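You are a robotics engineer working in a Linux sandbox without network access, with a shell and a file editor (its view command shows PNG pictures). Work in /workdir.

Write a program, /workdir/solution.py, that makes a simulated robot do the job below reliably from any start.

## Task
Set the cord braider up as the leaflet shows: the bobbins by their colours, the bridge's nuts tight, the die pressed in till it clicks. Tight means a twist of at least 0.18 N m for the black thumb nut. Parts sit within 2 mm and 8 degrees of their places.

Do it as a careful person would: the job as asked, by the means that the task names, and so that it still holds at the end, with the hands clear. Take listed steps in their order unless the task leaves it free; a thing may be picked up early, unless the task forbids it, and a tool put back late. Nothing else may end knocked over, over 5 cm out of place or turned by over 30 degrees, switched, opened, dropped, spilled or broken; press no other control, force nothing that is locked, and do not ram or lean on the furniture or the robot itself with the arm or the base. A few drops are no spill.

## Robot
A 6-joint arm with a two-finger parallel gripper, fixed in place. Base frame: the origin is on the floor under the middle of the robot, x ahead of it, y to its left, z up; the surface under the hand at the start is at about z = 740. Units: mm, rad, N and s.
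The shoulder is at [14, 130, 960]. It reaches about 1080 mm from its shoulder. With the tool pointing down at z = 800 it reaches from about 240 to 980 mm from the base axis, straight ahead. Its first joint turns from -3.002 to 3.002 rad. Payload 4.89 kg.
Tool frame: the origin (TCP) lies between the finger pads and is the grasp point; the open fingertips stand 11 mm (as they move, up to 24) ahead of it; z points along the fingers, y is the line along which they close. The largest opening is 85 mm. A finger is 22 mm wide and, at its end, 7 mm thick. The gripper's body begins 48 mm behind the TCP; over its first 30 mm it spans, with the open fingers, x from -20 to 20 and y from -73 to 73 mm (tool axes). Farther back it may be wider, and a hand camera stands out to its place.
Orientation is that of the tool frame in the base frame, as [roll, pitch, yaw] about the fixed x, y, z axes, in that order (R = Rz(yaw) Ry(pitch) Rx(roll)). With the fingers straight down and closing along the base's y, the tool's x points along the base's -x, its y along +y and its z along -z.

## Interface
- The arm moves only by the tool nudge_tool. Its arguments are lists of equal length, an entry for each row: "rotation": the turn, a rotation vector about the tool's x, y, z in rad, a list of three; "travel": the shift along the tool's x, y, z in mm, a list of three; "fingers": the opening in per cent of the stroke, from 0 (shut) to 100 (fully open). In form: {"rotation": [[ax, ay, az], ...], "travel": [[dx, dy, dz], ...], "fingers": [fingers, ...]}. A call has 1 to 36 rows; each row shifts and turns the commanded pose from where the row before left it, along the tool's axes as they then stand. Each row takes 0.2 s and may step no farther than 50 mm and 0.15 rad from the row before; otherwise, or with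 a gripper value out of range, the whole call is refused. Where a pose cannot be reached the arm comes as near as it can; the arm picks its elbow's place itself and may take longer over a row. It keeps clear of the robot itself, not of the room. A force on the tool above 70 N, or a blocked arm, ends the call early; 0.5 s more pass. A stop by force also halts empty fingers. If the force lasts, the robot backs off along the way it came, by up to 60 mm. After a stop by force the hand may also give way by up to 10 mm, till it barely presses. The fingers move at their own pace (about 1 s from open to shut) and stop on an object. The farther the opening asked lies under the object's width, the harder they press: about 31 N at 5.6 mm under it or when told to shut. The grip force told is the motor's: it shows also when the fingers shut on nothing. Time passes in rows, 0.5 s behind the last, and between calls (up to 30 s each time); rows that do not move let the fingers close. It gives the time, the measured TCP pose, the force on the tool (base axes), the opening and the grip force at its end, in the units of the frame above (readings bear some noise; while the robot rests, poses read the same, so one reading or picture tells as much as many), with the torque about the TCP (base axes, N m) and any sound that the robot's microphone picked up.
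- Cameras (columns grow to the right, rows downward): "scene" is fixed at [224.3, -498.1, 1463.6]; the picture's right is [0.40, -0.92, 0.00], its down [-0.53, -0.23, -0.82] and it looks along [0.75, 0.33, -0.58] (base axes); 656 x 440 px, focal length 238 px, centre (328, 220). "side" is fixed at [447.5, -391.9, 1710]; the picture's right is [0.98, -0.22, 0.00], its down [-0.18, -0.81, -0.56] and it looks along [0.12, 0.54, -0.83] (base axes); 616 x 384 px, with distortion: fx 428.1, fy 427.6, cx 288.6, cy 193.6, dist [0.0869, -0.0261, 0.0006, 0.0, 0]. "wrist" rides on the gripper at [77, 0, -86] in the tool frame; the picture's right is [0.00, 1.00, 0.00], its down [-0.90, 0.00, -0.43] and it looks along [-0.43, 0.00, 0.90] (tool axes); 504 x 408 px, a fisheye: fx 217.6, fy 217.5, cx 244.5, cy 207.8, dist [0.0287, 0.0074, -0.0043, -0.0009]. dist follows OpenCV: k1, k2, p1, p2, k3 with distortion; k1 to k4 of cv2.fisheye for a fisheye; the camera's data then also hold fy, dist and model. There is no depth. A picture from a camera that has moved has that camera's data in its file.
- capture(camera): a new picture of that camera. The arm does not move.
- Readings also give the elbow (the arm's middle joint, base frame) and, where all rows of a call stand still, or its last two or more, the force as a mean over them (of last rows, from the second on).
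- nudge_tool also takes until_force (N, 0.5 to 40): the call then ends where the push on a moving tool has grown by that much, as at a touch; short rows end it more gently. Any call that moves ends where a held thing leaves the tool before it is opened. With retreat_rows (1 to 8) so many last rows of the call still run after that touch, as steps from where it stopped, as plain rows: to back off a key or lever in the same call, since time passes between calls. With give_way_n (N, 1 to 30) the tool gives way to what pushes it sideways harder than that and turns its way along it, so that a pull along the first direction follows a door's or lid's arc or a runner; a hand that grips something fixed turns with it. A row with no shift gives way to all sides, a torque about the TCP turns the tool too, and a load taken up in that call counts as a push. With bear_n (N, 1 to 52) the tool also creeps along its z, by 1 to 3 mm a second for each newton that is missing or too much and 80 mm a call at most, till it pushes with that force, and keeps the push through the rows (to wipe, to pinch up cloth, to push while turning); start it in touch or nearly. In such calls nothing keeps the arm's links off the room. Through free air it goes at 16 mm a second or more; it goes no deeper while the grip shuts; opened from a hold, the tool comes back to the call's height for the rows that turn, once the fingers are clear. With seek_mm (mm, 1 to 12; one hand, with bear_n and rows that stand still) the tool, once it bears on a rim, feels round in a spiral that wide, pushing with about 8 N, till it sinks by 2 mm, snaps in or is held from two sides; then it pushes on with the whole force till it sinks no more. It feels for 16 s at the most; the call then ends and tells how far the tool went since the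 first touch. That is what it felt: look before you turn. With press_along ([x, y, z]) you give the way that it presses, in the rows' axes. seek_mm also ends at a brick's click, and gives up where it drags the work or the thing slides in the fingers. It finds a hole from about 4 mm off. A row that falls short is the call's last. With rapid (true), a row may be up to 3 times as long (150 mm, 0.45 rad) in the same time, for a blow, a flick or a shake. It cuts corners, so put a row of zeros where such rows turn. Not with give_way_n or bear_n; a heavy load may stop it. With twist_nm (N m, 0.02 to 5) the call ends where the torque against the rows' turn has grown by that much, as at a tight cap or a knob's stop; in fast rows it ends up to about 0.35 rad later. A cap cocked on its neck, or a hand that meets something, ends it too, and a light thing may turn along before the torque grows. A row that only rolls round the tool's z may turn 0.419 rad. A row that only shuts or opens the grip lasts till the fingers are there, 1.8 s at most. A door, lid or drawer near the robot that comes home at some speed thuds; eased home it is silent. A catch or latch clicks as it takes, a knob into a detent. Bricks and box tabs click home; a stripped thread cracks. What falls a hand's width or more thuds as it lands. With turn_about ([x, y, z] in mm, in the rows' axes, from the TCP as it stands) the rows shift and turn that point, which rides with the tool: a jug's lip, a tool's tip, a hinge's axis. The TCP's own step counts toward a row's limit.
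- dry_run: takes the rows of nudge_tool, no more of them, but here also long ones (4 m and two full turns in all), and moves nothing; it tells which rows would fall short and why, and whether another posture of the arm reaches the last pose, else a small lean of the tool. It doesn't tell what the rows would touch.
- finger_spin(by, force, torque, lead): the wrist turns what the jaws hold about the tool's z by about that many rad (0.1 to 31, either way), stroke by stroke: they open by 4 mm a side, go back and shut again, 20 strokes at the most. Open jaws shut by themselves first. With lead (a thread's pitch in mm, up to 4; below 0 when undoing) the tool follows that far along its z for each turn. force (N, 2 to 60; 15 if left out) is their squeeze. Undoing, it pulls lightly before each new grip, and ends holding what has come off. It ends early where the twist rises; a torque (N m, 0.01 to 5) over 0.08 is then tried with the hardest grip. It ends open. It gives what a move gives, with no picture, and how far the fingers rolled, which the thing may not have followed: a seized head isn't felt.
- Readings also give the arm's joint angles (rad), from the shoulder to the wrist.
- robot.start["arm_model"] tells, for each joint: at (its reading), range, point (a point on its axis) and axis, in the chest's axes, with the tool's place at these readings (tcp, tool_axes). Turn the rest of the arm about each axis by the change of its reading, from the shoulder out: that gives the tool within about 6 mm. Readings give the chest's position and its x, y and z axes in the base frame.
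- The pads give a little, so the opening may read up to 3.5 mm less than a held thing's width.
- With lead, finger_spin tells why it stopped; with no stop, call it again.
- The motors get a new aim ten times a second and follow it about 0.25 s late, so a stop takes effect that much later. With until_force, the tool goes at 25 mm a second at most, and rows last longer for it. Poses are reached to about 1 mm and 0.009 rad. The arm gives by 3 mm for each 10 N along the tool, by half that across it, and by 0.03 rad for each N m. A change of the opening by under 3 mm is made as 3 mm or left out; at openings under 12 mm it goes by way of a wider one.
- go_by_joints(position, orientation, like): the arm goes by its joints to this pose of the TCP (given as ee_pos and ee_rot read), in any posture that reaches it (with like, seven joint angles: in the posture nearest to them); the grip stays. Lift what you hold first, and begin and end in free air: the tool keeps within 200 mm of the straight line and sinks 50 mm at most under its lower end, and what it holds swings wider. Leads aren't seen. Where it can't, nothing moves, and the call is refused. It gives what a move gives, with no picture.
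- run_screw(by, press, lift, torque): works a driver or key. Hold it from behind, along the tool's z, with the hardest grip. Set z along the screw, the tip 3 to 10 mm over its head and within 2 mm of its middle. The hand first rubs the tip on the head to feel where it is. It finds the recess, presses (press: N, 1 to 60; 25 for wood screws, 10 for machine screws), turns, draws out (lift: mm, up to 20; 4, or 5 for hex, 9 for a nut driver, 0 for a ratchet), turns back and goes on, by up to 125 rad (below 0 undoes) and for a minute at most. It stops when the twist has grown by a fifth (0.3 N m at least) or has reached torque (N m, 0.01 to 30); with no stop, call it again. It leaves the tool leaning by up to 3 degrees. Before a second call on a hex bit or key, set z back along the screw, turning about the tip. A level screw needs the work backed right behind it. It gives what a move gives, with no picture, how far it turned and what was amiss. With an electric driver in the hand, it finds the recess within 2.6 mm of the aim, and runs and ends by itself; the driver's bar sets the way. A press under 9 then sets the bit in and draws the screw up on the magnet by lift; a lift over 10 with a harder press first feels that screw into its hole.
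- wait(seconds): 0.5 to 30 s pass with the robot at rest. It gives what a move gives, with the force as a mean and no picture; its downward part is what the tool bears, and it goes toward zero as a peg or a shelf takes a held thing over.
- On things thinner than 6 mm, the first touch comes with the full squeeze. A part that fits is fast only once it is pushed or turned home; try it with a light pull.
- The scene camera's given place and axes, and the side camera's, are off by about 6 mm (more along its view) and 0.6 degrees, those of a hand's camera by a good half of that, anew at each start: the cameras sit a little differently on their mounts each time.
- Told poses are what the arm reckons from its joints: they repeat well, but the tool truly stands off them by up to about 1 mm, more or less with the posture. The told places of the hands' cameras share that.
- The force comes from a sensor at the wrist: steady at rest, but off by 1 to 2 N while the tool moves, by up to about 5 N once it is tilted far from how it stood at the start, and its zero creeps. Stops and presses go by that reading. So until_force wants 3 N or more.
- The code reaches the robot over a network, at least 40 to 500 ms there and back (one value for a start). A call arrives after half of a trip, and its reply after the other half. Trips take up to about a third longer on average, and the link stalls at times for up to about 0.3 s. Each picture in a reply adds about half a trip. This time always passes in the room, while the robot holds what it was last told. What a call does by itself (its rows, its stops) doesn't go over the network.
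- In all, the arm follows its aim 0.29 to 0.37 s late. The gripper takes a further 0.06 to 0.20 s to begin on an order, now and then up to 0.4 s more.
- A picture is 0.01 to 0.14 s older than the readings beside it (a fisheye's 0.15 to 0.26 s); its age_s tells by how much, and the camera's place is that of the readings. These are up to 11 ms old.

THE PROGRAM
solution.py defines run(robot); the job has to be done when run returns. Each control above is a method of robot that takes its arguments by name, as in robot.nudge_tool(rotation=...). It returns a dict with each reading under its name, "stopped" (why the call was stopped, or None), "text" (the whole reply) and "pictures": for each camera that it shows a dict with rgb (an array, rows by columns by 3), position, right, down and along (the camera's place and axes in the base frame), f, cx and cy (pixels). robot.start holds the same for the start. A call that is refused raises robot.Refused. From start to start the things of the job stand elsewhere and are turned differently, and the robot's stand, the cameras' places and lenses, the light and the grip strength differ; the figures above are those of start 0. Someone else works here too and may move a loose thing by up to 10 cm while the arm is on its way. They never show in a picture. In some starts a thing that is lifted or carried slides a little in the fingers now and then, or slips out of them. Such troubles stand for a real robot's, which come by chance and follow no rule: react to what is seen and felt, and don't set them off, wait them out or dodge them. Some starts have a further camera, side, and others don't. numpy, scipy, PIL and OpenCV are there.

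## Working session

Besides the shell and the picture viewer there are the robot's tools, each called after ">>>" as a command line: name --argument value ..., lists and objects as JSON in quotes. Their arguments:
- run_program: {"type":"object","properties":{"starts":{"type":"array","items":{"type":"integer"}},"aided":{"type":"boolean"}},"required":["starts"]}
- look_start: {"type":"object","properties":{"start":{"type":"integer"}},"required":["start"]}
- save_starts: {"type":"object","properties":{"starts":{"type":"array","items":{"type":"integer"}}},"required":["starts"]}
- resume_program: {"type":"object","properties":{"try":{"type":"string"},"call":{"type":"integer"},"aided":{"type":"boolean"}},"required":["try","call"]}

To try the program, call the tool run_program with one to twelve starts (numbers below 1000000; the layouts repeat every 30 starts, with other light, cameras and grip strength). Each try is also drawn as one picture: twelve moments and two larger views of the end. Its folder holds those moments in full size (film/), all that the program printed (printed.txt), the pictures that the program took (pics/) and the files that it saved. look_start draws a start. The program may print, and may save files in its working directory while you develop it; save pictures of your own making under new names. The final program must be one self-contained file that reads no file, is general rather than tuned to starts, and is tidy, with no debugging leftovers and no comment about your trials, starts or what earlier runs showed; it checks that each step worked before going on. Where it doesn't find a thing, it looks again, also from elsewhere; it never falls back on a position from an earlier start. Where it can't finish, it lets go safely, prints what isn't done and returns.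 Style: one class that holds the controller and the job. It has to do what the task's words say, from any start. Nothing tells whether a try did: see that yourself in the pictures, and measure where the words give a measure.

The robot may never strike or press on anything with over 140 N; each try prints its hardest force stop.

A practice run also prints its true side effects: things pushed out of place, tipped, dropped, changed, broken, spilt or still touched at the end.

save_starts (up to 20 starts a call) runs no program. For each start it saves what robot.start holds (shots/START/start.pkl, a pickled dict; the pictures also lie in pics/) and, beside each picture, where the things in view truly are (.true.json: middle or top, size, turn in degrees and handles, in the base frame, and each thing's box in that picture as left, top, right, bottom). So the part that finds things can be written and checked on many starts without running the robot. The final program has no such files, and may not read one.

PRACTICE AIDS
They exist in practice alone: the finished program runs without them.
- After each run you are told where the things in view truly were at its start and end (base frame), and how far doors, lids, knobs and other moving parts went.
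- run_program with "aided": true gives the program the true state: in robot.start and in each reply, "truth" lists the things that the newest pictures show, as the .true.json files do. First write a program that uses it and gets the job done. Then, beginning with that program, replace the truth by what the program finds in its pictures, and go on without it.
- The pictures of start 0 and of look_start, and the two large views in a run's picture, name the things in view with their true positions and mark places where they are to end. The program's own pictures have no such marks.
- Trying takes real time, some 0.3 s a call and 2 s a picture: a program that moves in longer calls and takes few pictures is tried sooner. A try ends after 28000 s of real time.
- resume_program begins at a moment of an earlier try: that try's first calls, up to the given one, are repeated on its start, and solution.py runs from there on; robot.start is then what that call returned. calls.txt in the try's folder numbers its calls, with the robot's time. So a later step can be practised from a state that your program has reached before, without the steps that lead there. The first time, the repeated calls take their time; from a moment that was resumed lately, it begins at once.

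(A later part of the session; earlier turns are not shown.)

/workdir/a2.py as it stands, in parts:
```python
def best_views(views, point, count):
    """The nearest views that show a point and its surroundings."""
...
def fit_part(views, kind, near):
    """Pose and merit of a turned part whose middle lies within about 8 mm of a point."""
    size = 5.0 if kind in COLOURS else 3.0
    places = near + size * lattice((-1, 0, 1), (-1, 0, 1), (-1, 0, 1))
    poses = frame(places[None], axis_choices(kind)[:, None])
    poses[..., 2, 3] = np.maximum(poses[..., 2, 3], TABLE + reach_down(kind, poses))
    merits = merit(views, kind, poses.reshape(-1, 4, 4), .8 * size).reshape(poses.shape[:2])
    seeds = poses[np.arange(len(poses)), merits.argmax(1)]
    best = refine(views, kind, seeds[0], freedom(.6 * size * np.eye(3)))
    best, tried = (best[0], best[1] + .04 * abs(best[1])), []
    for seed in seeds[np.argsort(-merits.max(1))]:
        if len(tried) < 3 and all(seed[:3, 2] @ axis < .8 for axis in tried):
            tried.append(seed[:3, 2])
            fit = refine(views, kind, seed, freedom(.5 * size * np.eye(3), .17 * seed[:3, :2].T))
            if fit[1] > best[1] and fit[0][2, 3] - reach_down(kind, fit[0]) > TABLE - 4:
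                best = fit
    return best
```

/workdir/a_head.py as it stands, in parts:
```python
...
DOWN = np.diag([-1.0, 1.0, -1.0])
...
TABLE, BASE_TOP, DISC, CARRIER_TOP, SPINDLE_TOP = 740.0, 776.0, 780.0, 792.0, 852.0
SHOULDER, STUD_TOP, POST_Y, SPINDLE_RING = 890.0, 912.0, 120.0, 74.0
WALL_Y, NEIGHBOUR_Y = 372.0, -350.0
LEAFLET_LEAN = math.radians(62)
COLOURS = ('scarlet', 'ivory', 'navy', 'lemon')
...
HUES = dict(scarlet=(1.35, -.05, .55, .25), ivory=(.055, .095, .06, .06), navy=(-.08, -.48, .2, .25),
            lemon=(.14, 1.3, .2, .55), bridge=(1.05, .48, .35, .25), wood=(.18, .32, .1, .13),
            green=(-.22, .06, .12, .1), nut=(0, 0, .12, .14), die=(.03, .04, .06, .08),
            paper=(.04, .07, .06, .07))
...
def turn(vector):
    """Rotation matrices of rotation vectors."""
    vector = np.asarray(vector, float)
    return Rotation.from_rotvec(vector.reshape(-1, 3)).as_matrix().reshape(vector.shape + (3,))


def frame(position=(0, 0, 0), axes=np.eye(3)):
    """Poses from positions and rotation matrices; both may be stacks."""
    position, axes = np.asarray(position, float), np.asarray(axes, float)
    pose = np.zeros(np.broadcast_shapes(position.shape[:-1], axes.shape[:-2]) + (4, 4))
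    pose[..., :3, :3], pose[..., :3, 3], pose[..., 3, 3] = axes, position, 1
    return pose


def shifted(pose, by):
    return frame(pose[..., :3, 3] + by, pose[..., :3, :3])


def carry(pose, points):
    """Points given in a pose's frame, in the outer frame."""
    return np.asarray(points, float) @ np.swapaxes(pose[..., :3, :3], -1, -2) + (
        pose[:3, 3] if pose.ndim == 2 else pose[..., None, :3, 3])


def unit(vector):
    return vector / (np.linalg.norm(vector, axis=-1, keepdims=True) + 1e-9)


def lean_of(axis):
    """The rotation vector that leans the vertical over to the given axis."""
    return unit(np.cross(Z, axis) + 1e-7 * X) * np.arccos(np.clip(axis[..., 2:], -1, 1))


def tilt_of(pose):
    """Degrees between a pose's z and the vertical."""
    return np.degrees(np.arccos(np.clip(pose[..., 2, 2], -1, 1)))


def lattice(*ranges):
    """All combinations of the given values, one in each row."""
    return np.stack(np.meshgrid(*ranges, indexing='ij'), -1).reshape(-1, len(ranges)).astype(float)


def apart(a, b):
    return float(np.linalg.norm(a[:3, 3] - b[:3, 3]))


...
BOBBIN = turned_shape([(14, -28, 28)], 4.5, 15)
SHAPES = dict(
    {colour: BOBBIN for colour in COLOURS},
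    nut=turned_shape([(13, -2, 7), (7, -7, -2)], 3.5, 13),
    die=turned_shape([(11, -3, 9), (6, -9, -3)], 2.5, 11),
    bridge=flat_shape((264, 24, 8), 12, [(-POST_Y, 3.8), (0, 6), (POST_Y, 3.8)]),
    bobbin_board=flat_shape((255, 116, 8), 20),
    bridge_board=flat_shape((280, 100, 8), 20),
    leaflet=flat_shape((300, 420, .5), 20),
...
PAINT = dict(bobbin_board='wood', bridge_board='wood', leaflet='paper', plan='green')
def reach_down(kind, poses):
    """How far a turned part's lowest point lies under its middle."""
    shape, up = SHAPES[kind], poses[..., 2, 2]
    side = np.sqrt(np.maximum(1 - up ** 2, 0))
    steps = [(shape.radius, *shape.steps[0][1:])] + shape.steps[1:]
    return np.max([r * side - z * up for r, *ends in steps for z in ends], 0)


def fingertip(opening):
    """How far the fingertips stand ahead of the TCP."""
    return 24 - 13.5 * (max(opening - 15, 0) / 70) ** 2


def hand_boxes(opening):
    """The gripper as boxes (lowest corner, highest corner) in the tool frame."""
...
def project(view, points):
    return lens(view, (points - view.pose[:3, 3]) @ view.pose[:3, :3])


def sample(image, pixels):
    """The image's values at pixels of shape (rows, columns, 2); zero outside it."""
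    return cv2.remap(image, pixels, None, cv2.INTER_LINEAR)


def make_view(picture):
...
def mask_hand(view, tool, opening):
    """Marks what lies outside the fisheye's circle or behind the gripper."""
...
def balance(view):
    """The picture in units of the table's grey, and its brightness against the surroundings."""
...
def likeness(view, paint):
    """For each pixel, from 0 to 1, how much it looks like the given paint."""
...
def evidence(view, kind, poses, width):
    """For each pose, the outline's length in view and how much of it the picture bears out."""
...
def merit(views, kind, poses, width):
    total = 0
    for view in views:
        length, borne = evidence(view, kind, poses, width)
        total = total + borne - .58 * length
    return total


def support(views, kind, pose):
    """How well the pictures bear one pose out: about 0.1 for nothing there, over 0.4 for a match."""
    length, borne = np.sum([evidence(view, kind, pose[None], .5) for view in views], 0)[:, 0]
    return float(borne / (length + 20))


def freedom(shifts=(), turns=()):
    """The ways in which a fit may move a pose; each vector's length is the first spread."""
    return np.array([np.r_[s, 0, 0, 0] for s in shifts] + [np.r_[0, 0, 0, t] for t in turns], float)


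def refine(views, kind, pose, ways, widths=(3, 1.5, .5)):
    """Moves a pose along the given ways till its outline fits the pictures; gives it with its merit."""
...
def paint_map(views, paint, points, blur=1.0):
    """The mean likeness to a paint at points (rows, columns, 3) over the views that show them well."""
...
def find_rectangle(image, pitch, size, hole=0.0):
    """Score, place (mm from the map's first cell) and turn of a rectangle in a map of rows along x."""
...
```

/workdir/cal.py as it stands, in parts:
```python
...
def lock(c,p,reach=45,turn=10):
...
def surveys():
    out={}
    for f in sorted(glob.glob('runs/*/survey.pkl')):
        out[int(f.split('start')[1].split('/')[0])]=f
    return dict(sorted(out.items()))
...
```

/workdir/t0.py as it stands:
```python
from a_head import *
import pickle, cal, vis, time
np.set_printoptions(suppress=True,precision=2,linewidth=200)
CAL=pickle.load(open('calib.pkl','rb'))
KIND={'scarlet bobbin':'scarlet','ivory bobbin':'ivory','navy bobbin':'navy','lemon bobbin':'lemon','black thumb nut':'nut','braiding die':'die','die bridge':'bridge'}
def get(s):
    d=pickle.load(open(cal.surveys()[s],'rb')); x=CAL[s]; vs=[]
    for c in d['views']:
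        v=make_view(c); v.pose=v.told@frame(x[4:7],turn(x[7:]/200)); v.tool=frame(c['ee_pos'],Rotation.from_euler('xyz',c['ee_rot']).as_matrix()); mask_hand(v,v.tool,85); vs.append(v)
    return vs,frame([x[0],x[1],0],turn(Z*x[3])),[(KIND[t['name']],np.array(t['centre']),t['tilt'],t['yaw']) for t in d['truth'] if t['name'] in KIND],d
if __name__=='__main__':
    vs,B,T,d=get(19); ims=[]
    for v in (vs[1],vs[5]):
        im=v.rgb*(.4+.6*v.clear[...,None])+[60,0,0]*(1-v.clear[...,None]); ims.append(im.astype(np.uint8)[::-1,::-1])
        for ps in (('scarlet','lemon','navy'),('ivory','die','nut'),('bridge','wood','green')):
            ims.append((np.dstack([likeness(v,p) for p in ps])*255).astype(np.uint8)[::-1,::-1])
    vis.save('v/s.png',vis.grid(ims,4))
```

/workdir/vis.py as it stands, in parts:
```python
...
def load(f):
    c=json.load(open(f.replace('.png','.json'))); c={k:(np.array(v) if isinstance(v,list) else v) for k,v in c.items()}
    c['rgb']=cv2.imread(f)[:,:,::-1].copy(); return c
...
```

```bash
cd /workdir && python - <<'E'
import pickle,numpy as np
for s in (0,2,5,14,19):
    d=pickle.load(open(f'shots/{s}/start.pkl','rb')); print(d['chest position'],d['chest axes'],d['ee_pos'],d['joint angles'])
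print(list(d.keys()))
E
grep -h "^spin\|^still\|^roll" runs/01[0-3]_start0/printed.txt | cut -c1-420 | head -12
```

```text
[-0.0, 0.1, 960.0] [[1.0, 0.0, 0.0], [0.0, 1.0, 0.0], [0.0, 0.0, 1.0]] [371.3, 251.5, 1121.2] [0.339, -0.274, 0.0, 1.859, 1.585, 1.571, 0.339]
[0.1, 0.2, 960.0] [[1.0, -0.0002, 0.0], [0.0002, 1.0, 0.0], [0.0, 0.0, 1.0]] [466.8, 85.4, 1153.1] [-0.12, -0.234, 0.0, 1.749, 1.518, 1.573, -0.12]
[-0.0, 0.0, 959.9] [[1.0, 0.0, 0.0], [0.0, 1.0, 0.0], [0.0, 0.0, 1.0]] [224.8, 497.8, 1086.3] [0.993, 0.045, 0.0, 1.67, 1.716, 1.571, 0.993]
[0.2, 0.0, 959.7] [[1.0, -0.0002, 0.0], [0.0002, 1.0, 0.0], [0.0, 0.0, 1.0]] [447.4, -394.0, 1145.2] [-1.038, 0.105, 0.0, 1.456, 1.559, 1.571, -1.038]
[-0.1, 0.0, 960.0] [[1.0, 0.0, 0.0], [0.0, 1.0, 0.0], [0.0, 0.0, 1.0]] [300.6, 367.0, 1056.0] [0.679, -0.155, 0.0, 1.936, 1.782, 1.571, 0.681]
['stopped', 'text', 'time_s', 'ee_pos', 'ee_rot', 'contact_force', 'ft_torque', 'gripper_width', 'grip_force', 'joint angles', 'elbow', 'chest position', 'chest axes', 'pictures', 'arm_model']
still {} [710.7 -58.  775. ] F [0.8, -0.7, -0.5] w 24.0 t 8.6 mean force: [0.48, -0.67, -0.27] | ft_torque: [0.02, -0.04, 0.08] | grip_force: 31.1
still {} [703.4 -57.8 797.6] F [0.2, -0.4, -2.1] w 24.0 t 11.8 mean force: [0.2, -0.43, -2.11] | ft_torque: [-0.01, -0.01, 0.05] | grip_force: 30.5
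still {} [703.4 -57.5 987.2] F [0.5, -0.7, -2.2] w 24.0 t 15.5 mean force: [0.28, -0.54, -2.22] | ft_torque: [0.03, -0.01, 0.09] | grip_force: 30.8
still {} [717.4 115.2 906.9] F [-1.2, 0.3, 3.1] w 42.8 t 24.6 mean force: [-1.02, 0.09, 3.12] | ft_torque: [-0.32, -0.18, -0.05] | grip_force: 0.0
still {} [ 461.1 -136.8  768.6] F [0.2, -0.2, 0.8] w 26.0 t 33.9 mean force: [0.14, -0.31, 0.43] | ft_torque: [0.04, 0.02, 0.02] | grip_force: 31.6
spin {'by': 31, 'lead': 1, 'torque': 0.25, 'force': 15} [717.1   3.9 937.3] [3.14, -0.003, -2.62] F [0.1, -0.4, 0.5] w 0.0 t 61.9 -0.721 mean force: [0.4, -0.31, 0.44] | ft_torque: [0.06, 0.02, 0.02] | grip_force: 25.6 | heard: thud | fingers rolled: 1.047 | strokes: 1 | stopped: the grip shut on nothing
still {'bear_n': 6, 'seek_mm': 3} [718.2   5.8 932.4] F [0.6, -0.2, 0.9] w 26.0 t 46.2 mean force: [0.19, 0.57, 4.51] | ft_torque: [0.1, -0.01, 0.03] | grip_force: 30.5 | the tool went since the first touch: [1.3, 1.7, -7.7] | stopped in row 2: it sank and bears again, or is held from two sides; the commanded pose is now the measured one
roll -1.0 {'bear_n': 5} [717.9   5.6 930.9] [3.142, -0.004, 2.557] F [-2.6, -1.5, 4.9] w 25.7 t 48.0 0.387 ft_torque: [0.05, 0.08, -0.32] | grip_force: 30.7
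roll 2.6 {'bear_n': 5} [718.1   5.5 930.5] [3.14, -0.003, -0.026] F [1.2, -1.8, 3.1] w 25.7 t 50.9 2.971 ft_torque: [-0.08, 0.01, 0.05] | grip_force: 30.6
roll 2.6 {'bear_n': 5} [718.1   5.4 930.4] [-3.138, 0.0, -0.111] F [-0.4, -0.1, 4.5] w 25.7 t 52.1 3.056 ft_torque: [-0.16, 0.02, 0.03] | grip_force: 30.7 | out of reach, approached as far as the arm can: row 1 (row 1: joint 6 at its end (1 is at the shoulder); short by 0.0 mm and 0.209 rad)
still {'bear_n': 6, 'seek_mm': 3} [718.2   5.8 932.4] F [0.6, -0.2, 0.9] w 26.0 t 46.2 mean force: [0.19, 0.57, 4.51] | ft_torque: [0.1, -0.01, 0.03] | grip_force: 30.5 | the tool went since the first touch: [1.3, 1.7, -7.7] | stopped in row 2: it sank and bears again, or is held from two sides; the commanded pose is now the measured one
spin {'by': 31, 'lead': 1, 'torque': 0.25, 'force': 15} [717.9   5.3 931.4] [3.141, -0.003, 0.349] F [0.2, 0.0, -0.1] w 38.8 t 110.0 2.595 mean force: [0.07, -0.13, -0.05] | ft_torque: [-0.02, 0.01, 0.03] | grip_force: 0.0 | fingers rolled: 16.93 | strokes: 6
```

```bash
cd /workdir && cat a2.py >> a_head.py && rm a2.py && python - <<'E'
s=open('/workdir/a_head.py').read()
s=s.replace("""    best, tried = (best[0], best[1] + .04 * abs(best[1])), []
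""","""    length = sum(evidence(view, kind, best[0][None], .5)[0][0] for view in views)
    best, tried = (best[0], best[1] + .02 * length), []
""")
s+='''

def edge_places(image, pixels, normals, reach, is_line=False):
    """Where along each normal the picture steps down, or shows a dark line; and which ones are clear."""
    steps = np.arange(-reach - 2, reach + 2.01, .25)
    cut = cv2.remap(image, (pixels[:, None] + steps[:, None] * normals[:, None]).astype(np.float32),
                    None, cv2.INTER_CUBIC)
    line = 2 * (np.minimum(cut[:, 2:-14], cut[:, 14:-2]) - cut[:, 8:-8])
    strength = np.where(np.reshape(is_line, (-1, 1)), line, cut[:, 5:-11] - cut[:, 11:-5])
    top = np.clip(strength.argmax(1), 1, strength.shape[1] - 2)
    a, b, c = (strength[np.arange(len(top)), top + i] for i in (-1, 0, 1))
    offset = steps[8:-8][top] + .25 * np.clip((a - c) / (2 * (a - 2 * b + c) - 1e-9), -1, 1)
    return pixels + offset[:, None] * normals, (b > 12) & (b >= a) & (b >= c)


def trace(view, image, marks, pose, reach):
    """Measures marks (points, tangents, darker sides, line flags), given in a pose, in a picture."""
    points, tangents, darker, is_line = marks
    pixels, along, aside = (project(view, carry(pose, points + d)) for d in (0, tangents, darker))
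    normals = unit(along - pixels)[:, ::-1] * [-1, 1]
    normals *= np.sign(((aside - pixels) * normals).sum(1))[:, None]
    places, good = edge_places(image, pixels, normals, reach, is_line)
    return points[good], places[good], normals[good]


def disc_marks():
    """The rim of the braider's disc and the crests of its two wavy tracks."""
    angles = np.radians(np.arange(0, 360, 2.0))
    crests = angles[abs(np.cos(4 * angles)) > .8]

    def points(ahead):
        a, c = angles + ahead, crests + ahead
        radius = np.r_[105 + 0 * a, SPINDLE_RING + 20 * np.cos(4 * c), SPINDLE_RING - 20 * np.cos(4 * c)]
        return radius[:, None] * np.c_[np.cos(np.r_[a, c, c]), np.sin(np.r_[a, c, c]), 0 * radius]

    here = points(0)
    return here, unit(points(1e-3) - here), unit(here), np.arange(len(here)) >= len(angles)


def pad_marks():
    """Three edges of each rubber pad of the open gripper, in the tool frame."""
    lines = [((-11, 42.8, -22), (-11, 42.8, 5), Y), ((-8, 42.8, 10.6), (8, 42.8, 10.6), -Z),
             ((11, 44.35, -22), (11, 44.35, 6), -Y)]
    rows = np.array([[point * side, unit(np.subtract(b, a)) * side, darker * side]
                     for a, b, darker in lines for side in ([1, 1, 1], [1, -1, 1])
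                     for point in np.linspace(a, b, 10)])
    return rows[:, 0], rows[:, 1], rows[:, 2], np.zeros(len(rows), bool)


def lock_disc(view, disc, reach, degrees):
    """Score and pose of the disc's pattern near a guessed pose."""
    pitch = 1.5
    outer, inner = int((115 + reach) / pitch), int(112 / pitch)
    cells = np.arange(-outer, outer + 1) * pitch
    pixels = project(view, carry(disc, lattice(cells, cells, [0]))).reshape(len(cells), -1, 2)
    image = cv2.remap(np.log(view.rgb.mean(2) + 10), pixels, None, cv2.INTER_LINEAR,
                      borderMode=cv2.BORDER_REPLICATE)
    image = np.clip(cv2.GaussianBlur(image, (0, 0), 3) - image, -.15, .3)
    cells = np.arange(-inner, inner + 1) * pitch
    radius, angle = np.hypot(cells[:, None], cells), np.arctan2(cells, cells[:, None])
    best = (-1.0, disc)
    for yaw in np.radians(np.arange(-degrees, degrees + .1, 2)):
        track = abs(abs(radius - SPINDLE_RING) - 20 * abs(np.cos(4 * (angle - yaw)))) < 2
        pattern = cv2.GaussianBlur((.6 * track + .3 * (radius > 105)).astype(np.float32), (0, 0), .8)
        scores = cv2.matchTemplate(image, pattern - cv2.GaussianBlur(pattern, (0, 0), 3), cv2.TM_CCOEFF_NORMED)
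        cell = np.unravel_index(scores.argmax(), scores.shape)
        if scores[cell] > best[0]:
            best = float(scores[cell]), disc @ frame(np.r_[np.array(cell) - outer + inner, 0] * pitch, turn(Z * yaw))
    return best


def calibrate(views, disc):
    """Fits the disc's pose and the wrist camera's true seat; also gives the misfit in pixels."""
    marks, pads = disc_marks(), pad_marks()
    locks = [(view, *lock_disc(view, disc, 18, 2)) for view in views]
    locks = [lock for lock in locks if lock[1] > .55 * max(lock[1] for lock in locks)]
    used = [view for view, _, _ in locks]
    traces = [trace(view, view.rgb[..., 0], marks, pose, 2.5) for view, _, pose in locks]
    hand = np.median([view.rgb[..., 1] for view in views], 0).astype(np.float32)
    pad_traces = []

    def unpack(x):
        mount = frame(x[4:7], turn(x[7:] / 200))
        for view in views:
            view.pose = view.told @ mount
        return disc @ frame(x[:3], turn(Z * x[3] / 100)), mount

    def misfit(x):
        pose = unpack(x)[0]
        sets = [(v, pose, t) for v, t in zip(used, traces)] + [(views[0], views[0].tool, t) for t in pad_traces]
        errors = [((project(view, carry(p, points)) - places) * normals).sum(1)
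                  for view, p, (points, places, normals) in sets]
        return np.concatenate(errors + [x[4:] * .05, [pose[2, 3] - DISC]])

    def slopes(x):
        return np.stack([misfit(x + .1 * e) - misfit(x - .1 * e) for e in np.eye(10)], 1) / .2

    x = np.zeros(10)
    for reach in (2.5, 1.5, 1.25, 1.25):
        fit = least_squares(misfit, x, slopes, loss='soft_l1', f_scale=.25)
        x = fit.x
        pose, mount = unpack(x)
        traces = [trace(view, view.rgb[..., 0], marks, pose, reach) for view in used]
        pad_traces = [trace(views[0], hand, pads, views[0].tool, 2 * reach)] * 3
    return pose, mount, float(np.median(abs(fit.fun))) if len(used) >= 4 else math.inf


# ---------------------------------------------------------------- arm and obstacles

def block(pose, low, high, is_round=False):
    low, high = np.array(low, float), np.array(high, float)
    return Record(pose=pose @ frame((low + high) / 2), half=(high - low) / 2, is_round=is_round)


def rod(pose, radius, low, high, x=0.0, y=0.0):
    return block(pose, (x - radius, y - radius, low), (x + radius, y + radius, high), True)


def solids_of(kind, pose):
    shape = SHAPES[kind]
    if shape.walls is None:
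        return [block(pose, -np.array(shape.size) / 2, np.array(shape.size) / 2)]
    return [rod(pose, shape.radius, shape.low, shape.high)]


def gaps(centres, radii, solids, horizon=25.0):
    """For spheres of shape (poses, count), each pose's least gap to the solids, up to a horizon."""
    least = np.full(len(centres), horizon)
    low, high = centres.min(0) - radii[:, None], centres.max(0) + radii[:, None]
    for solid in solids:
        middle, extent = solid.pose[:3, 3], abs(solid.pose[:3, :3]) @ solid.half + horizon
        near = ((low < middle + extent) & (high > middle - extent)).all(1)
        if near.any():
            x, y, z = np.moveaxis(abs((centres[:, near] - middle) @ solid.pose[:3, :3]), -1, 0)
            if solid.is_round:
                out = np.stack([np.hypot(x, y) - solid.half[0], z - solid.half[2]])
            else:
                out = np.stack([x, y, z]) - solid.half[:, None, None]
            gap = np.sqrt((np.maximum(out, 0) ** 2).sum(0)) + np.minimum(out.max(0), 0) - radii[near]
            least = np.minimum(least, gap.min(1))
    return least


def box_spheres(low, high, radius, margin):
    """Spheres (x, y, z, r) that fill a box, with its corners."""
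    low, high = np.array(low, float), np.array(high, float)
    radius = min(radius, (high - low).min() / 2)
    counts = np.ceil((high - low - 2 * radius) / (1.6 * radius)).astype(int) + 1
    inner = lattice(*(np.linspace(a + radius, b - radius, n) for a, b, n in zip(low, high, counts)))
    corners = lattice(*zip(low, high))
    return np.r_[np.c_[inner, np.full(len(inner), radius + margin)], np.c_[corners, np.full(8, margin)]]


def hand_spheres(opening):
    """The gripper and its camera as spheres in the tool frame, each with its safety margin."""
    fill = [(3.5, .5), (3, .5), (9, 2), (14, 2)] * 2
    spheres = [box_spheres(*box, *how) for box, how in zip(hand_boxes(opening), fill)]
    spheres += [box_spheres((-58, -18, -124), (-30, 18, -87), 14, 3),
                box_spheres((30, -15, -120), (96, 15, -84), 15, 3),
                [(0, 0, z, 45) for z in (-120, -150, -180, -210, -242)]]
    return np.concatenate(spheres)


def posture(tools, shoulder):
    """For tool poses: base and roll joint angles, spare reach, and spheres along wrist and forearm."""
    ahead = tools[:, :3, 2]
    wrist = tools[:, :3, 3] - 242 * ahead - shoulder
    swing = np.arctan2(wrist[:, 1], wrist[:, 0]) - np.arcsin(134 / np.maximum(np.hypot(*wrist.T[:2]), 135))
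    side = np.c_[-np.sin(swing), np.cos(swing), 0 * swing]
    offset = unit(np.cross(side, ahead))
    roll = np.arctan2((np.cross(offset, tools[:, :3, 0]) * ahead).sum(1), (offset * tools[:, :3, 0]).sum(1))
    end = wrist + 100 * offset - 134 * side
    span = np.linalg.norm(end, axis=1, keepdims=True)
    along = (425 ** 2 - 392 ** 2 + span ** 2) / (2 * span)
    elbow = unit(end) * along + np.cross(unit(end), side) * np.sqrt(np.maximum(425 ** 2 - along ** 2, 0))
    spare = np.minimum(811 - span[:, 0], (end * np.cross(side, Z)).sum(1) - 170)
    centres = [wrist + k * offset for k in (-15, 50, 100)] + [end + k * side for k in (90, 45, 0)]
    centres += [end + k * (elbow - end) for k in np.linspace(.12, 1, 8)]
    return Record(swing=swing, roll=roll, spare=spare, centres=np.stack(centres, 1) + shoulder,
                  radii=np.r_[[54.0] * 6, np.linspace(52, 66, 8)])


def between(start, goal, shoulder):
    """Tool poses, a row apart, from one pose to another, rolling the way that the wrist allows."""
    ends = np.array([start, goal])
    leans = lean_of(-ends[:, :3, 2])
    level = turn(-leans) @ ends[:, :3, :3] @ DOWN
    yaws, arm = np.arctan2(level[:, 1, 0], level[:, 0, 0]), posture(ends, shoulder)
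    wanted = (arm.swing[1] - arm.swing[0]) - (arm.roll[1] - arm.roll[0])
    yaw = wanted + (yaws[1] - yaws[0] - wanted + math.pi) % (2 * math.pi) - math.pi
    lean = leans[1] - leans[0]
    count = math.ceil(max(apart(start, goal) / 40, (np.linalg.norm(lean) + abs(yaw)) / .14, 1))
    share = np.arange(1, count + 1)[:, None] / count
    return frame(start[:3, 3] + share * (goal - start)[:3, 3],
                 turn(leans[0] + share * lean) @ turn(Z * (yaws[0] + share * yaw)) @ DOWN)


def backed(tools, distance):
    return shifted(tools, -distance * tools[..., :3, 2])
'''
open('/workdir/a_head.py','w').write(s)
E
cat > t5.py <<'E'
from t0 import *
E=[];t=time.time();out={}
for s in range(30):
    vs,B,T,d=get(s)
    for v in vs: v.pose=v.told
    c=d['coarse']; sc,disc=lock_disc(vs[0],frame([c[0],c[1],DISC],turn(Z*c[2])),45,10)
    pose,mount,mis=calibrate(vs,disc); out[s]=(pose,mount)
    es=[]
    for k,p,ti,_ in T:
        if ti==0 and k in('scarlet','lemon','navy'):
            bv=best_views(vs,p,3); es.append(refine(bv,k,frame(p),freedom(2*np.eye(3)),(1.5,.5))[0][:3,3]-p)
    E.append(np.r_[pose[:3,3]-CAL[s][:3],mis,np.mean(es,0),np.std(es,0)])
E=np.array(E); print(E[[2,4,11,15,16,19,21,27]]); print(E.mean(0),E.std(0),E[:,3].max(),time.time()-t)
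pickle.dump(out,open('calib2.pkl','wb'))
E
python t5.py
```

```text
[[-0.06 -0.2   0.64  0.17 -0.32 -0.19 -0.34  0.63  0.51  0.88]
 [ 0.21 -0.31  0.04  0.23 -1.34  0.91 -0.76  0.18  0.29  0.56]
 [ 0.06 -0.52 -0.25  0.18 -1.34  1.67 -1.91  0.61  1.24  0.74]
 [-0.34 -0.37  1.12  0.19  1.35  1.15 -0.52  0.41  0.25  0.63]
 [ 0.14 -0.38 -0.3   0.22 -1.73 -0.53 -1.4   0.36  0.58  1.19]
 [-0.3  -0.35 -0.49  0.21  2.21  0.73 -3.45  0.81  0.02  0.19]
 [ 0.3   0.11  0.49  0.2  -1.62 -0.71 -1.14  0.69  0.28  1.42]
 [-0.26 -0.21 -0.01  0.16  1.03  0.14 -1.05  0.45  0.42  0.69]]
[-0.02 -0.12  0.14  0.17 -0.07  0.04 -0.73  0.41  0.39  0.68] [0.2  0.2  0.32 0.03 0.92 0.68 0.79 0.21 0.2  0.28] 0.22519302459740986 22.81098508834839
```

```bash
cd /workdir && cat > b_job.py <<'E'


# ---------------------------------------------------------------- the job

# Camera places over the bench: x, y, z, heading and pitch under the horizon in degrees.
MIDDLE_VIEW = (-130, 0, 1090, 0, 64.5)
LEFT_VIEWS = [(-150, 230, 1070, 0, 64.5), (-10, 270, 1070, -40, 66), (-10, 130, 1090, 50, 64.5)]
RIGHT_VIEWS = [(-30, -190, 1080, 70, 64.5), (-120, -230, 1040, 0, 64.5)]
LEAFLET_VIEWS = [(-150, -60, 1010, 0, 38), (40, -90, 1010, 0, 52)]
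SPARE_VIEWS = [(-20, -120, 1070, -45, 64.5), (60, 150, 1080, 10, 64.5), (-300, 150, 1070, 0, 70),
               (-300, -150, 1070, 0, 70)]

COUNTS = dict({colour: 2 for colour in COLOURS}, bridge=1, nut=2, die=1)
RESTING_TILTS = dict({colour: (0, 90) for colour in COLOURS}, nut=(0, 40, 90), die=(0, 50, 90))
OPEN, PER_CENT = 85.0, 1 / .86
MATCH = .5          # least support for a part to count as seen
TRIES = 8           # handlings of one part before giving up
TWIST = .25         # N m for a tight nut


class BraiderSetup:
    """Drives the arm through the leaflet's steps. A step that goes amiss raises RuntimeError."""

    def __init__(self, robot):
        self.robot = robot
        self.opening, self.heard = OPEN, ''
        self.note(robot.start)
        self.aim = self.tool
        self.shoulder = np.array(robot.start['chest position']) + 60 * np.array(robot.start['chest axes'][0])
        self.mount, self.cast = np.eye(4), None
        self.bench, self.furniture = None, {}
        self.loose, self.seated, self.held = [], [], None
        self.views = []

    # ------------------------------------------------------------ moving

    def note(self, reply):
        self.tool = frame(reply['ee_pos'], Rotation.from_euler('xyz', reply['ee_rot']).as_matrix())
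        self.width, self.roll = reply['gripper_width'], reply['joint angles'][-1]
        self.heard += str(reply.get('heard') or '')
        return reply

    def nudge(self, turns, shifts, **options):
        """Runs rows and tells why they stopped, if they did."""
        fingers = 0.0 if self.held else min(100.0, self.opening * PER_CENT + 1.2 * (self.opening == OPEN))
        reply = self.note(self.robot.nudge_tool(
            rotation=np.asarray(turns, float).tolist(), travel=np.asarray(shifts, float).tolist(),
            fingers=[fingers] * len(turns), **options))
        if self.held and (self.width < self.held.width - 8 or 'left the tool' in (reply['stopped'] or '')):
            kind, self.held, self.aim = self.held.kind, None, self.tool
            raise RuntimeError(f'the {kind} part is not in the fingers')
        return reply['stopped']

    def stay(self, **options):
        stopped = self.nudge([np.zeros(3)] * (2 if options else 1), [np.zeros(3)] * (2 if options else 1), **options)
        if options:
            self.aim = self.tool
        return stopped

    def follow(self, path, **options):
        for first in range(0, len(path), 36):
            poses = np.concatenate([self.aim[None], path[first:first + 36]])
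            steps = np.linalg.inv(poses[:-1]) @ poses[1:]
            stopped = self.nudge(Rotation.from_matrix(steps[:, :3, :3]).as_rotvec(), steps[:, :3, 3], **options)
            self.aim = self.tool if stopped else poses[-1]
            if stopped:
                return stopped
        return None

    def line(self, goal, **options):
        return self.follow(between(self.aim, goal, self.shoulder), **options)

    def line_up(self, goal):
        """Goes to a pose in free air and takes out what the arm stands off it."""
        for _ in range(2):
            self.aim = self.tool
            self.line(goal)
            if apart(self.tool, goal) < .7 and abs(self.tool - goal)[:3, :3].max() < .005:
                break

    def set_opening(self, opening):
        self.held, self.opening = None, opening
        self.stay()

    def travel(self, goal, opening=None):
        """Goes to a pose by the lowest way that keeps clear of everything known."""
        self.aim = self.tool
        opening = self.opening if opening is None else opening
        path = self.route(goal, opening)
        if path is None:
            raise RuntimeError('no clear way for the arm')
        narrow = min(opening, self.opening)
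        split = len(path) // 2 if opening != self.opening and len(path) > 3 else 0
        stopped = self.follow(path[:split])
        self.opening = opening
        stopped = stopped or self.follow(path[split:])
        if stopped or apart(self.tool, goal) > 8:
            raise RuntimeError(f'the arm stopped on its way ({stopped})')

    # ------------------------------------------------------------ planning

    def obstacles(self, without=None):
        bench = self.bench
        solids = [block(bench, (-900, -1500, 0), (900, 900, TABLE)),
                  block(bench, (-1500, WALL_Y, 0), (900, 900, 2500)),
                  block(bench, (-160, -900, 0), (400, NEIGHBOUR_Y + 7, 778)),
                  block(bench, (-60, -900, 0), (400, NEIGHBOUR_Y - 15, 830)),
                  block(bench, (170, -900, 0), (400, NEIGHBOUR_Y, 1010)),
                  block(bench, (-110, -135, 0), (110, 135, BASE_TOP)), rod(bench, 105, 0, DISC)]
        for side in (-1, 1):
            solids += [rod(bench, 7, 0, SHOULDER, 0, side * POST_Y), rod(bench, 3, 0, STUD_TOP, 0, side * POST_Y)]
            solids += [rod(bench, 11, 0, TABLE + 5, x, side * 143) for x in (-75, 75)]
        for spindle in self.spindles():
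            solids += [rod(spindle, 11, 0, CARRIER_TOP), rod(spindle, 4, 0, SPINDLE_TOP)]
        for name, pose in self.furniture.items():
            if name == 'leaflet':
                solids.append(block(pose, (-160, -215, -80), (155, 215, 4)))
            elif name == 'bobbin_board':
                solids += solids_of(name, pose) + [rod(pose, 4, 0, 18, *peg)
                                                   for peg in lattice((-99, -33, 33, 99), (-32, 32))]
            else:
                solids += solids_of(name, pose) + [block(pose, (39, -45, 0), (71, -13, 14))]
                solids += [block(pose, (x - 8, 9, 0), (x + 8, 45, 14)) for x in (-65, 65)]
        if 'leaflet' not in self.furniture:
            solids.append(block(bench @ self.leaflet_guess(150, 0), (-160, -350, -80), (155, 350, 4)))
        for part in self.loose + self.seated:
            if part is not without:
                solids += solids_of(part.kind, part.pose)
        return solids

    def spindles(self):
        """The spindles' places on the floor, counterclockwise from the leaflet's side."""
        angles = np.radians(22.5 + 45 * np.arange(8))
        return self.bench @ frame(SPINDLE_RING * np.c_[np.cos(angles), np.sin(angles), 0 * angles])

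    def room(self, tools, opening, without=None, laden=False):
        """The gap that arm and hand keep at each tool pose; negative where they touch or can't reach."""
        spheres = hand_spheres(opening)
        if laden:
            shape = SHAPES[self.held.kind]
            load = (box_spheres(-np.array(shape.size) / 2, np.array(shape.size) / 2, 4, 0) if shape.walls is None
                    else np.array([(0, 0, z, shape.radius) for z in np.linspace(shape.low + 9, shape.high - 9, 4)]))
            spheres = np.r_[spheres, np.c_[carry(self.held.grip, load[:, :3]), load[:, 3]]]
        arm = posture(tools, self.shoulder)
        room = np.where((arm.spare > 0) & (abs(arm.roll) < 2.95), 0.0, -99.0)
        able = room == 0
        if able.any():
            room[able] = gaps(np.concatenate([carry(tools[able], spheres[:, :3]), arm.centres[able]], 1),
                              np.r_[spheres[:, 3], arm.radii], self.obstacles(without))
        return room

    def route(self, goal, opening):
        start, home = self.aim, carry(self.bench, (-200, 0, 0))
        opening = self.held.width if self.held else max(opening, self.opening)

        def raised(pose, height, pull):
            toward = (home - pose[:3, 3]) * (1, 1, 0)
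            return shifted(pose, Z * max(height - pose[2, 3], 0) + unit(toward) * min(pull, np.linalg.norm(toward)))

        ends = np.minimum(self.room(np.array([start, goal]), opening, laden=bool(self.held)), 15)
        best = (-6.0, None)
        for pulls, height in itertools.product(((0, 0), (70, 70), (180, 0), (0, 180), (180, 180), (500, 500)),
                                               (0, 870, 910, 950, 990, 1040, 1100)):
            corners = [start, raised(start, height, pulls[0]), raised(goal, height, pulls[1]), goal]
            legs = [between(a, b, self.shoulder) for a, b in zip(corners, corners[1:]) if b is goal or a is not start
                    and abs(a - b).max() > 1e-6 or abs(a - b).max() > 1e-6]
            path = np.concatenate([np.concatenate([leg, leg[-1:]]) for leg in legs])[:-1]
            halves = shifted(path, (np.concatenate([start[None], path[:-1]]) - path)[:, :3, 3] / 2)
            checked = np.concatenate([path, halves])
            needed = np.minimum.reduce([end + .1 * np.linalg.norm((checked - pose)[:, :3, 3], axis=1)
                                        for end, pose in zip(ends, (start, goal))] + [np.full(len(checked), 15.0)])
            slack = (self.room(checked, opening, laden=bool(self.held)) - needed).min()
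            if slack > -1:
                return path
            if slack > best[0]:
                best = (slack, path)
        return best[1]

    def choose(self, tools, costs, room_of):
        """Index of the tool pose with the least cost, counting scant room as a cost; None if none is free."""
        arm = posture(tools, self.shoulder)
        costs = costs + .6 * np.maximum(abs(arm.roll) - 1.6, 0) + .05 * np.maximum(25 - arm.spare, 0)
        order = [i for i in np.argsort(costs) if arm.spare[i] > 0 and abs(arm.roll[i]) < 2.85]
        best, best_cost = None, math.inf
        for first in range(0, len(order), 60):
            batch = np.array(order[first:first + 60])
            if costs[batch[0]] >= best_cost:
                break
            room = room_of(batch)
            total = np.where(room > 0, costs[batch] + 6 * np.exp(-np.maximum(room, 0) / 3), math.inf)
            if total.min() < best_cost:
                best, best_cost = batch[total.argmin()], total.min()
        return best

    def work_room(self, tools, width, opening, without=None, lift=0.0):
        """Least room while the hand comes, shuts or opens at each pose, and lifts or leaves."""
        room = self.room(tools, width, without)
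        for poses, span in ((tools, opening), (backed(tools, 30), opening), (backed(tools, 65), opening),
                            (shifted(tools, Z * lift / 2), width), (shifted(tools, Z * lift), width)):
            if (room > 0).any():
                room[room > 0] = np.minimum(room[room > 0], self.room(poses[room > 0], span, without))
        return room

    def plan_grasp(self, part):
        """The best way to take a part: tool pose, widths, and the tilt at which to set it down, if at all."""
        kind, shape = part.kind, SHAPES[part.kind]
        if kind == 'bridge':
            width = shape.size[1]
            spins, pitches, depths = lattice((0, math.pi), np.radians(np.arange(5, 50, 5)), (6.5, 5)).T
            pose = part.pose @ frame(axes=turn(X * math.pi * (part.pose[2, 2] < 0)))
            axes = turn(np.outer(spins, Z)) @ turn(np.outer(pitches, Y)) @ DOWN
            grips = frame((depths - fingertip(width))[:, None] * axes[:, :, 2] - Z, axes)
            costs, stages = abs(pitches - .55) * 3 + (depths < 6), np.zeros(len(grips))
        else:
            width = 2 * shape.radius
            axis = part.pose[:3, 2] * (-1 if kind in COLOURS and part.pose[2, 2] < 0 else 1)
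            lean = lean_of(axis)
            pose = frame(part.pose[:3, 3], turn(lean) @ turn(Z * math.atan2(-lean[0], lean[1])))
            grips, costs, stages = self.side_grips(kind, tilt_of(pose) < 1)
        tools = pose @ grips
        lean = 180 - tilt_of(tools)
        costs = costs + (lean / 35) ** 2 + 6 * abs(tools[:, 2, 1]) + 99 * (lean > 62)
        tools, costs, stages = tools[costs < 99], costs[costs < 99], stages[costs < 99]
        for spare in (11, 7):
            pick = self.choose(tools, costs, lambda i: self.work_room(tools[i], width, width + spare, part, 60))
            if pick is not None:
                return Record(tool=tools[pick], width=width, opening=width + spare, pose=pose, tilt=stages[pick])
        if kind in COLOURS:
            width = shape.high - shape.low
            spins, rolls, depths = lattice((0, math.pi), np.radians(np.arange(-180, 180, 7.5)), (9, 5)).T
            axes = turn(np.outer(rolls, Z)) @ turn(X * math.pi / 2) @ turn(np.outer(spins, Z))
            tools = pose @ frame((depths - fingertip(width))[:, None] * axes[:, :, 2], axes)
            tools, depths = tools[tilt_of(tools) > 125], depths[tilt_of(tools) > 125]
            pick = self.choose(tools, ((180 - tilt_of(tools)) / 35) ** 2 + (depths < 6),
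                               lambda i: self.work_room(tools[i], width, width + 11, part, 60))
            if pick is not None:
                return Record(tool=tools[pick], width=width, opening=width + 11, pose=pose, tilt=90)
        return None

    @staticmethod
    def side_grips(kind, upright):
        """Tool poses across a turned part's axis, their costs, and the least tilt each can set it down at."""
        shape, bobbin = SHAPES[kind], kind in COLOURS
        holds = ([(14, 10, 0), (14, 5, 1), (0, 10, 1.5), (0, 5, 2.5), (20, 5, 3)] if bobbin else
                 [(sum(shape.steps[0][1:]) / 2, depth, cost) for depth, cost in ((6, 0), (4, 1), (2.5, 2), (1, 4))])
        spins, pitches, which = lattice(np.arange(0, 360, 15), np.arange(-180, 180, 7.5), range(len(holds))).T
        heights, depths, costs = np.array(holds)[which.astype(int)].T
        axes = turn(np.outer(np.radians(spins), Z)) @ turn(np.outer(np.radians(pitches), Y)) @ DOWN
        if bobbin:
            heights = np.where(abs(pitches) > 90, -heights, heights)
            pitches = 90 - abs(abs(pitches) - 90)
        grips = frame(np.outer(heights, Z) + (depths - fingertip(2 * shape.radius))[:, None] * axes[:, :, 2], axes)
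        stages = np.full(len(grips), np.nan)
        for tilt in RESTING_TILTS[kind][::-1]:
            lean, rest = np.radians(abs(abs(pitches) - tilt)), frame(axes=turn(Y * math.radians(tilt)))
            corner = (reach_down(kind, rest) + np.where(bobbin, abs(heights), heights) * rest[2, 2]
                      - depths * np.cos(lean) - 11 * np.sin(lean))
            stages[(lean < math.radians(55)) & (corner > 1.2)] = tilt
        costs = costs + np.nan_to_num(stages / 5 + 10 * (stages > 0), nan=99) + (pitches / 40) ** 2
        return grips, costs + 3 * (upright & (pitches != 0)), stages

    def plan_put(self, places, lift, costs=0.0):
        """The best of some poses for the held part that the hand can bring it to from above."""
        tools = places @ np.linalg.inv(self.held.grip)
        width, swing = self.held.width, np.linalg.norm((tools - self.tool)[:, :3, :3], axis=(1, 2))
        pick = self.choose(tools, costs + .4 * swing, lambda i: self.work_room(tools[i], width, width + 11, None, lift))
        return None if pick is None else places[pick]

    # ------------------------------------------------------------ looking

    def look(self):
        """A settled picture from the wrist camera."""
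        self.note(self.robot.wait(seconds=.5))
        view = make_view(self.robot.capture(camera='wrist')['pictures']['wrist'])
        view.tool, view.pose, view.cast = self.tool, view.told @ self.mount, self.cast
        mask_hand(view, self.tool, self.width)
        return view

    def tool_for_camera(self, position, heading, pitch):
        """The tool pose that puts the camera at a point, with heading on the bench and pitch in degrees."""
        camera = np.array([77.0, 0, -86])
        axes = self.bench[:3, :3] @ turn(Z * math.radians(heading)) @ turn(Y * math.radians(pitch - 64.5)) @ DOWN
        return frame(position - axes @ camera, axes)

    def tour(self, stations):
        """Pictures from those of the stations that the arm can take up."""
        views = []
        for *place, heading, pitch in stations:
            tools = np.array([self.tool_for_camera(carry(self.bench, np.add(place, (back, 0, 0))), heading * share, pitch)
                              for back in (0, -50, -100) for share in (1, .6)])
            free = np.flatnonzero(self.room(tools, OPEN) > 10)
            if len(free):
                self.travel(tools[free[0]], OPEN)
                views.append(self.look())
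        return views

    def spot_braider(self, pictures):
        """Score and rough bench frame from the braider's green base."""
        best, pitch, corner = (-1.0, None), 5.0, np.array([-500.0, -1200.0])
        xs, ys = np.arange(corner[0], 1250, pitch), np.arange(corner[1], 1200, pitch)
        points = lattice(xs, ys, [BASE_TOP - 4]).reshape(len(xs), len(ys), 3)
        for view in map(make_view, pictures):
            ahead = (points - view.pose[:3, 3]) @ view.pose[:3, 2] > 100
            green = sample(likeness(view, 'green'), project(view, points)) * ahead
            score, place, yaw = find_rectangle(green, pitch, (220, 270), 105)
            place = np.r_[place + corner, 0]
            if score > best[0]:
                best = score, frame(place, turn(Z * (yaw + math.pi * (turn(Z * yaw)[:, 0] @ place < 0))))
        return best

    def find_braider(self):
        """Finds the braider, calibrates the wrist camera on it, and keeps the pictures of the bench."""
        pictures, start = self.robot.start['pictures'].values(), self.tool
        for swing in (0, .5, -.5, 1, -1):
            if swing:
                about = frame(self.shoulder) @ frame(axes=turn(Z * swing)) @ frame(-self.shoulder)
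                self.line(about @ start)
                pictures = [self.robot.capture(camera=name)['pictures'][name] for name in ('wrist', 'scene')]
            score, self.bench = self.spot_braider(pictures)
            views = self.tour([MIDDLE_VIEW]) if score > .15 else []
            score, disc = lock_disc(views[0], shifted(self.bench, Z * DISC), 45, 10) if views else (0, None)
            if score > .18:
                self.bench = shifted(disc, -Z * DISC)
                views = self.tour(LEFT_VIEWS[::-1]) + views + self.tour(RIGHT_VIEWS + LEAFLET_VIEWS)
                disc, mount, misfit = calibrate(views, disc)
                if misfit < .4:
                    self.bench, self.mount, self.views = shifted(disc, -Z * disc[2, 3]), mount, views
                    self.take_cast()
                    return
            if views:
                self.travel(start)
        raise RuntimeError('the braider was not found')

    def take_cast(self):
        """Takes the camera's colour cast from the bare table in front of the braider."""
        points = carry(self.bench, lattice(np.arange(-300, -130, 10), np.arange(-150, 150, 10), [TABLE]))[None]
        logs = np.concatenate([np.log(sample(view.rgb, pixels)[sample(view.clear, pixels) > .9] + 4)
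                               for view in self.views for pixels in [project(view, points)]])
        self.cast = np.median(logs - logs.mean(1, keepdims=True), 0)
        for view in self.views:
            view.cast = self.cast

    @staticmethod
    def leaflet_guess(x, y):
        """The leaflet's pose on the bench, with its lower edge's middle at x, y."""
        return frame((x, y, TABLE), turn(-Y * LEAFLET_LEAN)) @ frame(X * SHAPES['leaflet'].size[0] / 2)

    def find_flat(self, kind, height, y_range=(NEIGHBOUR_Y, WALL_Y)):
        """The pose of a board or of the bridge, lying level at about a height."""
        pitch, size = 3.0, SHAPES[kind].size
        xs, ys = np.arange(-450, 330, pitch), np.arange(*y_range, pitch)
        points = carry(self.bench, lattice(xs, ys, [height + size[2] / 2])).reshape(len(xs), len(ys), 3)
        _, place, yaw = find_rectangle(paint_map(self.views, PAINT.get(kind, kind), points), pitch, size[:2])
        yaw = (yaw + math.pi / 2) % math.pi - math.pi / 2
        pose = self.bench @ frame((xs[0] + place[0], ys[0] + place[1], height), turn(Z * yaw))
        views = best_views(self.views, pose[:3, 3], 3)
        shifts = [5 * X, 5 * Y] + [3 * Z] * (kind == 'bridge')
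        pose = refine(views, kind, pose, freedom(shifts, [.03 * Z]), (6, 3, 1.5, .5))[0] if views else pose
        return pose, support(views, kind, pose) if views else 0.0

    def find_furniture(self):
        for name, y_range in (('bobbin_board', (100, WALL_Y)), ('bridge_board', (NEIGHBOUR_Y + 10, -100))):
            pose, match = self.find_flat(name, TABLE + 4, y_range)
            if match > .25:
                self.furniture[name] = pose
        views = self.views[-2:] + self.views[:3]
        guesses = self.bench @ np.array([self.leaflet_guess(x, y) for x, y in
                                         lattice(np.arange(130, 220, 6), np.arange(-200, 200, 8))])
        pose = guesses[merit(views, 'leaflet', guesses, 8).argmax()]
        self.furniture['leaflet'] = refine(views, 'leaflet', pose, freedom([6 * X, 6 * Y], [.03 * Z]), (8, 4, 2))[0]

    def read_leaflet(self):
        """The colour for each spindle, from the leaflet's picture of the braider from above."""
        views, pose = self.views[-1:], self.furniture['leaflet'] @ frame((-100, -101, 0))
        for distance in (210, 170, 240, None):
            pose = refine(views, 'plan', pose, freedom(5 * pose[:3, :2].T), (4, 2, 1))[0]
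            angles = np.radians(22.5 + 45 * np.arange(8))
            spots = (23 * np.c_[np.cos(angles), np.sin(angles), 0 * angles])[:, None] + lattice((-1, 1), (-1, 1), [0])
            logs = np.log(sample(balance(views[0])[0], project(views[0], carry(pose, spots))).mean(1))
            hues = -np.diff(logs, axis=1)
            hues -= np.array(HUES['paper'][:2])
            misfit = np.array([np.linalg.norm(hues - .6 * np.array(HUES[colour][:2]), axis=1) for colour in COLOURS])
            pattern = misfit.argmin(0)
            self.dbg = hues, misfit, pose
            if (np.bincount(pattern, minlength=4) == 2).all():
                return [COLOURS[i] for i in pattern]
            if distance:
                place = carry(np.linalg.inv(self.bench), pose[:3, 3]) + distance * np.array([-.6, 0, .8])
                views = self.tour([(*place, 0, 52)]) or views
        raise RuntimeError('the leaflet could not be read')

    def search(self, kind, everywhere=False):
        """Adds the loose parts of a kind that the kept pictures show."""
        missing = COUNTS[kind] - sum(part.kind == kind for part in self.loose + self.seated)
        if missing and kind == 'bridge':
            pose, match = max((self.find_flat(kind, z) for z in (762, 745)), key=lambda fit: fit[1])
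            self.loose += [Record(kind=kind, pose=pose)] * (match > MATCH)
        if not missing or kind == 'bridge':
            return
        bobbin = kind in COLOURS
        xs, ys = np.arange(-480, 340, 4.0), np.arange(NEIGHBOUR_Y - 120 * everywhere, WALL_Y - 12, 4.0)
        zs = ((755, 766, 777) if bobbin else (749, 757)) + ((790, 805) if everywhere else ())
        points = carry(self.bench, lattice(zs, xs, ys)[:, [1, 2, 0]])
        size = 2.2 if bobbin else 1.3
        maps = [paint_map(self.views, kind, layer) for layer in points.reshape(len(zs), len(xs), len(ys), 3)]
        peaks = np.ravel([cv2.GaussianBlur(m, (0, 0), size) - .8 * cv2.GaussianBlur(m, (0, 0), 3 * size) for m in maps])
        points, peaks = points[peaks > .15], peaks[peaks > .15]
        taken = [solid for part in self.loose + self.seated for solid in solids_of(part.kind, part.pose)]
        taken += [block(self.furniture['leaflet'], (-175, -222, -150), (155, 222, 8)),
                  block(self.bench, (-112, -137, 0), (112, 137, DISC if everywhere else 900))]
        found = []
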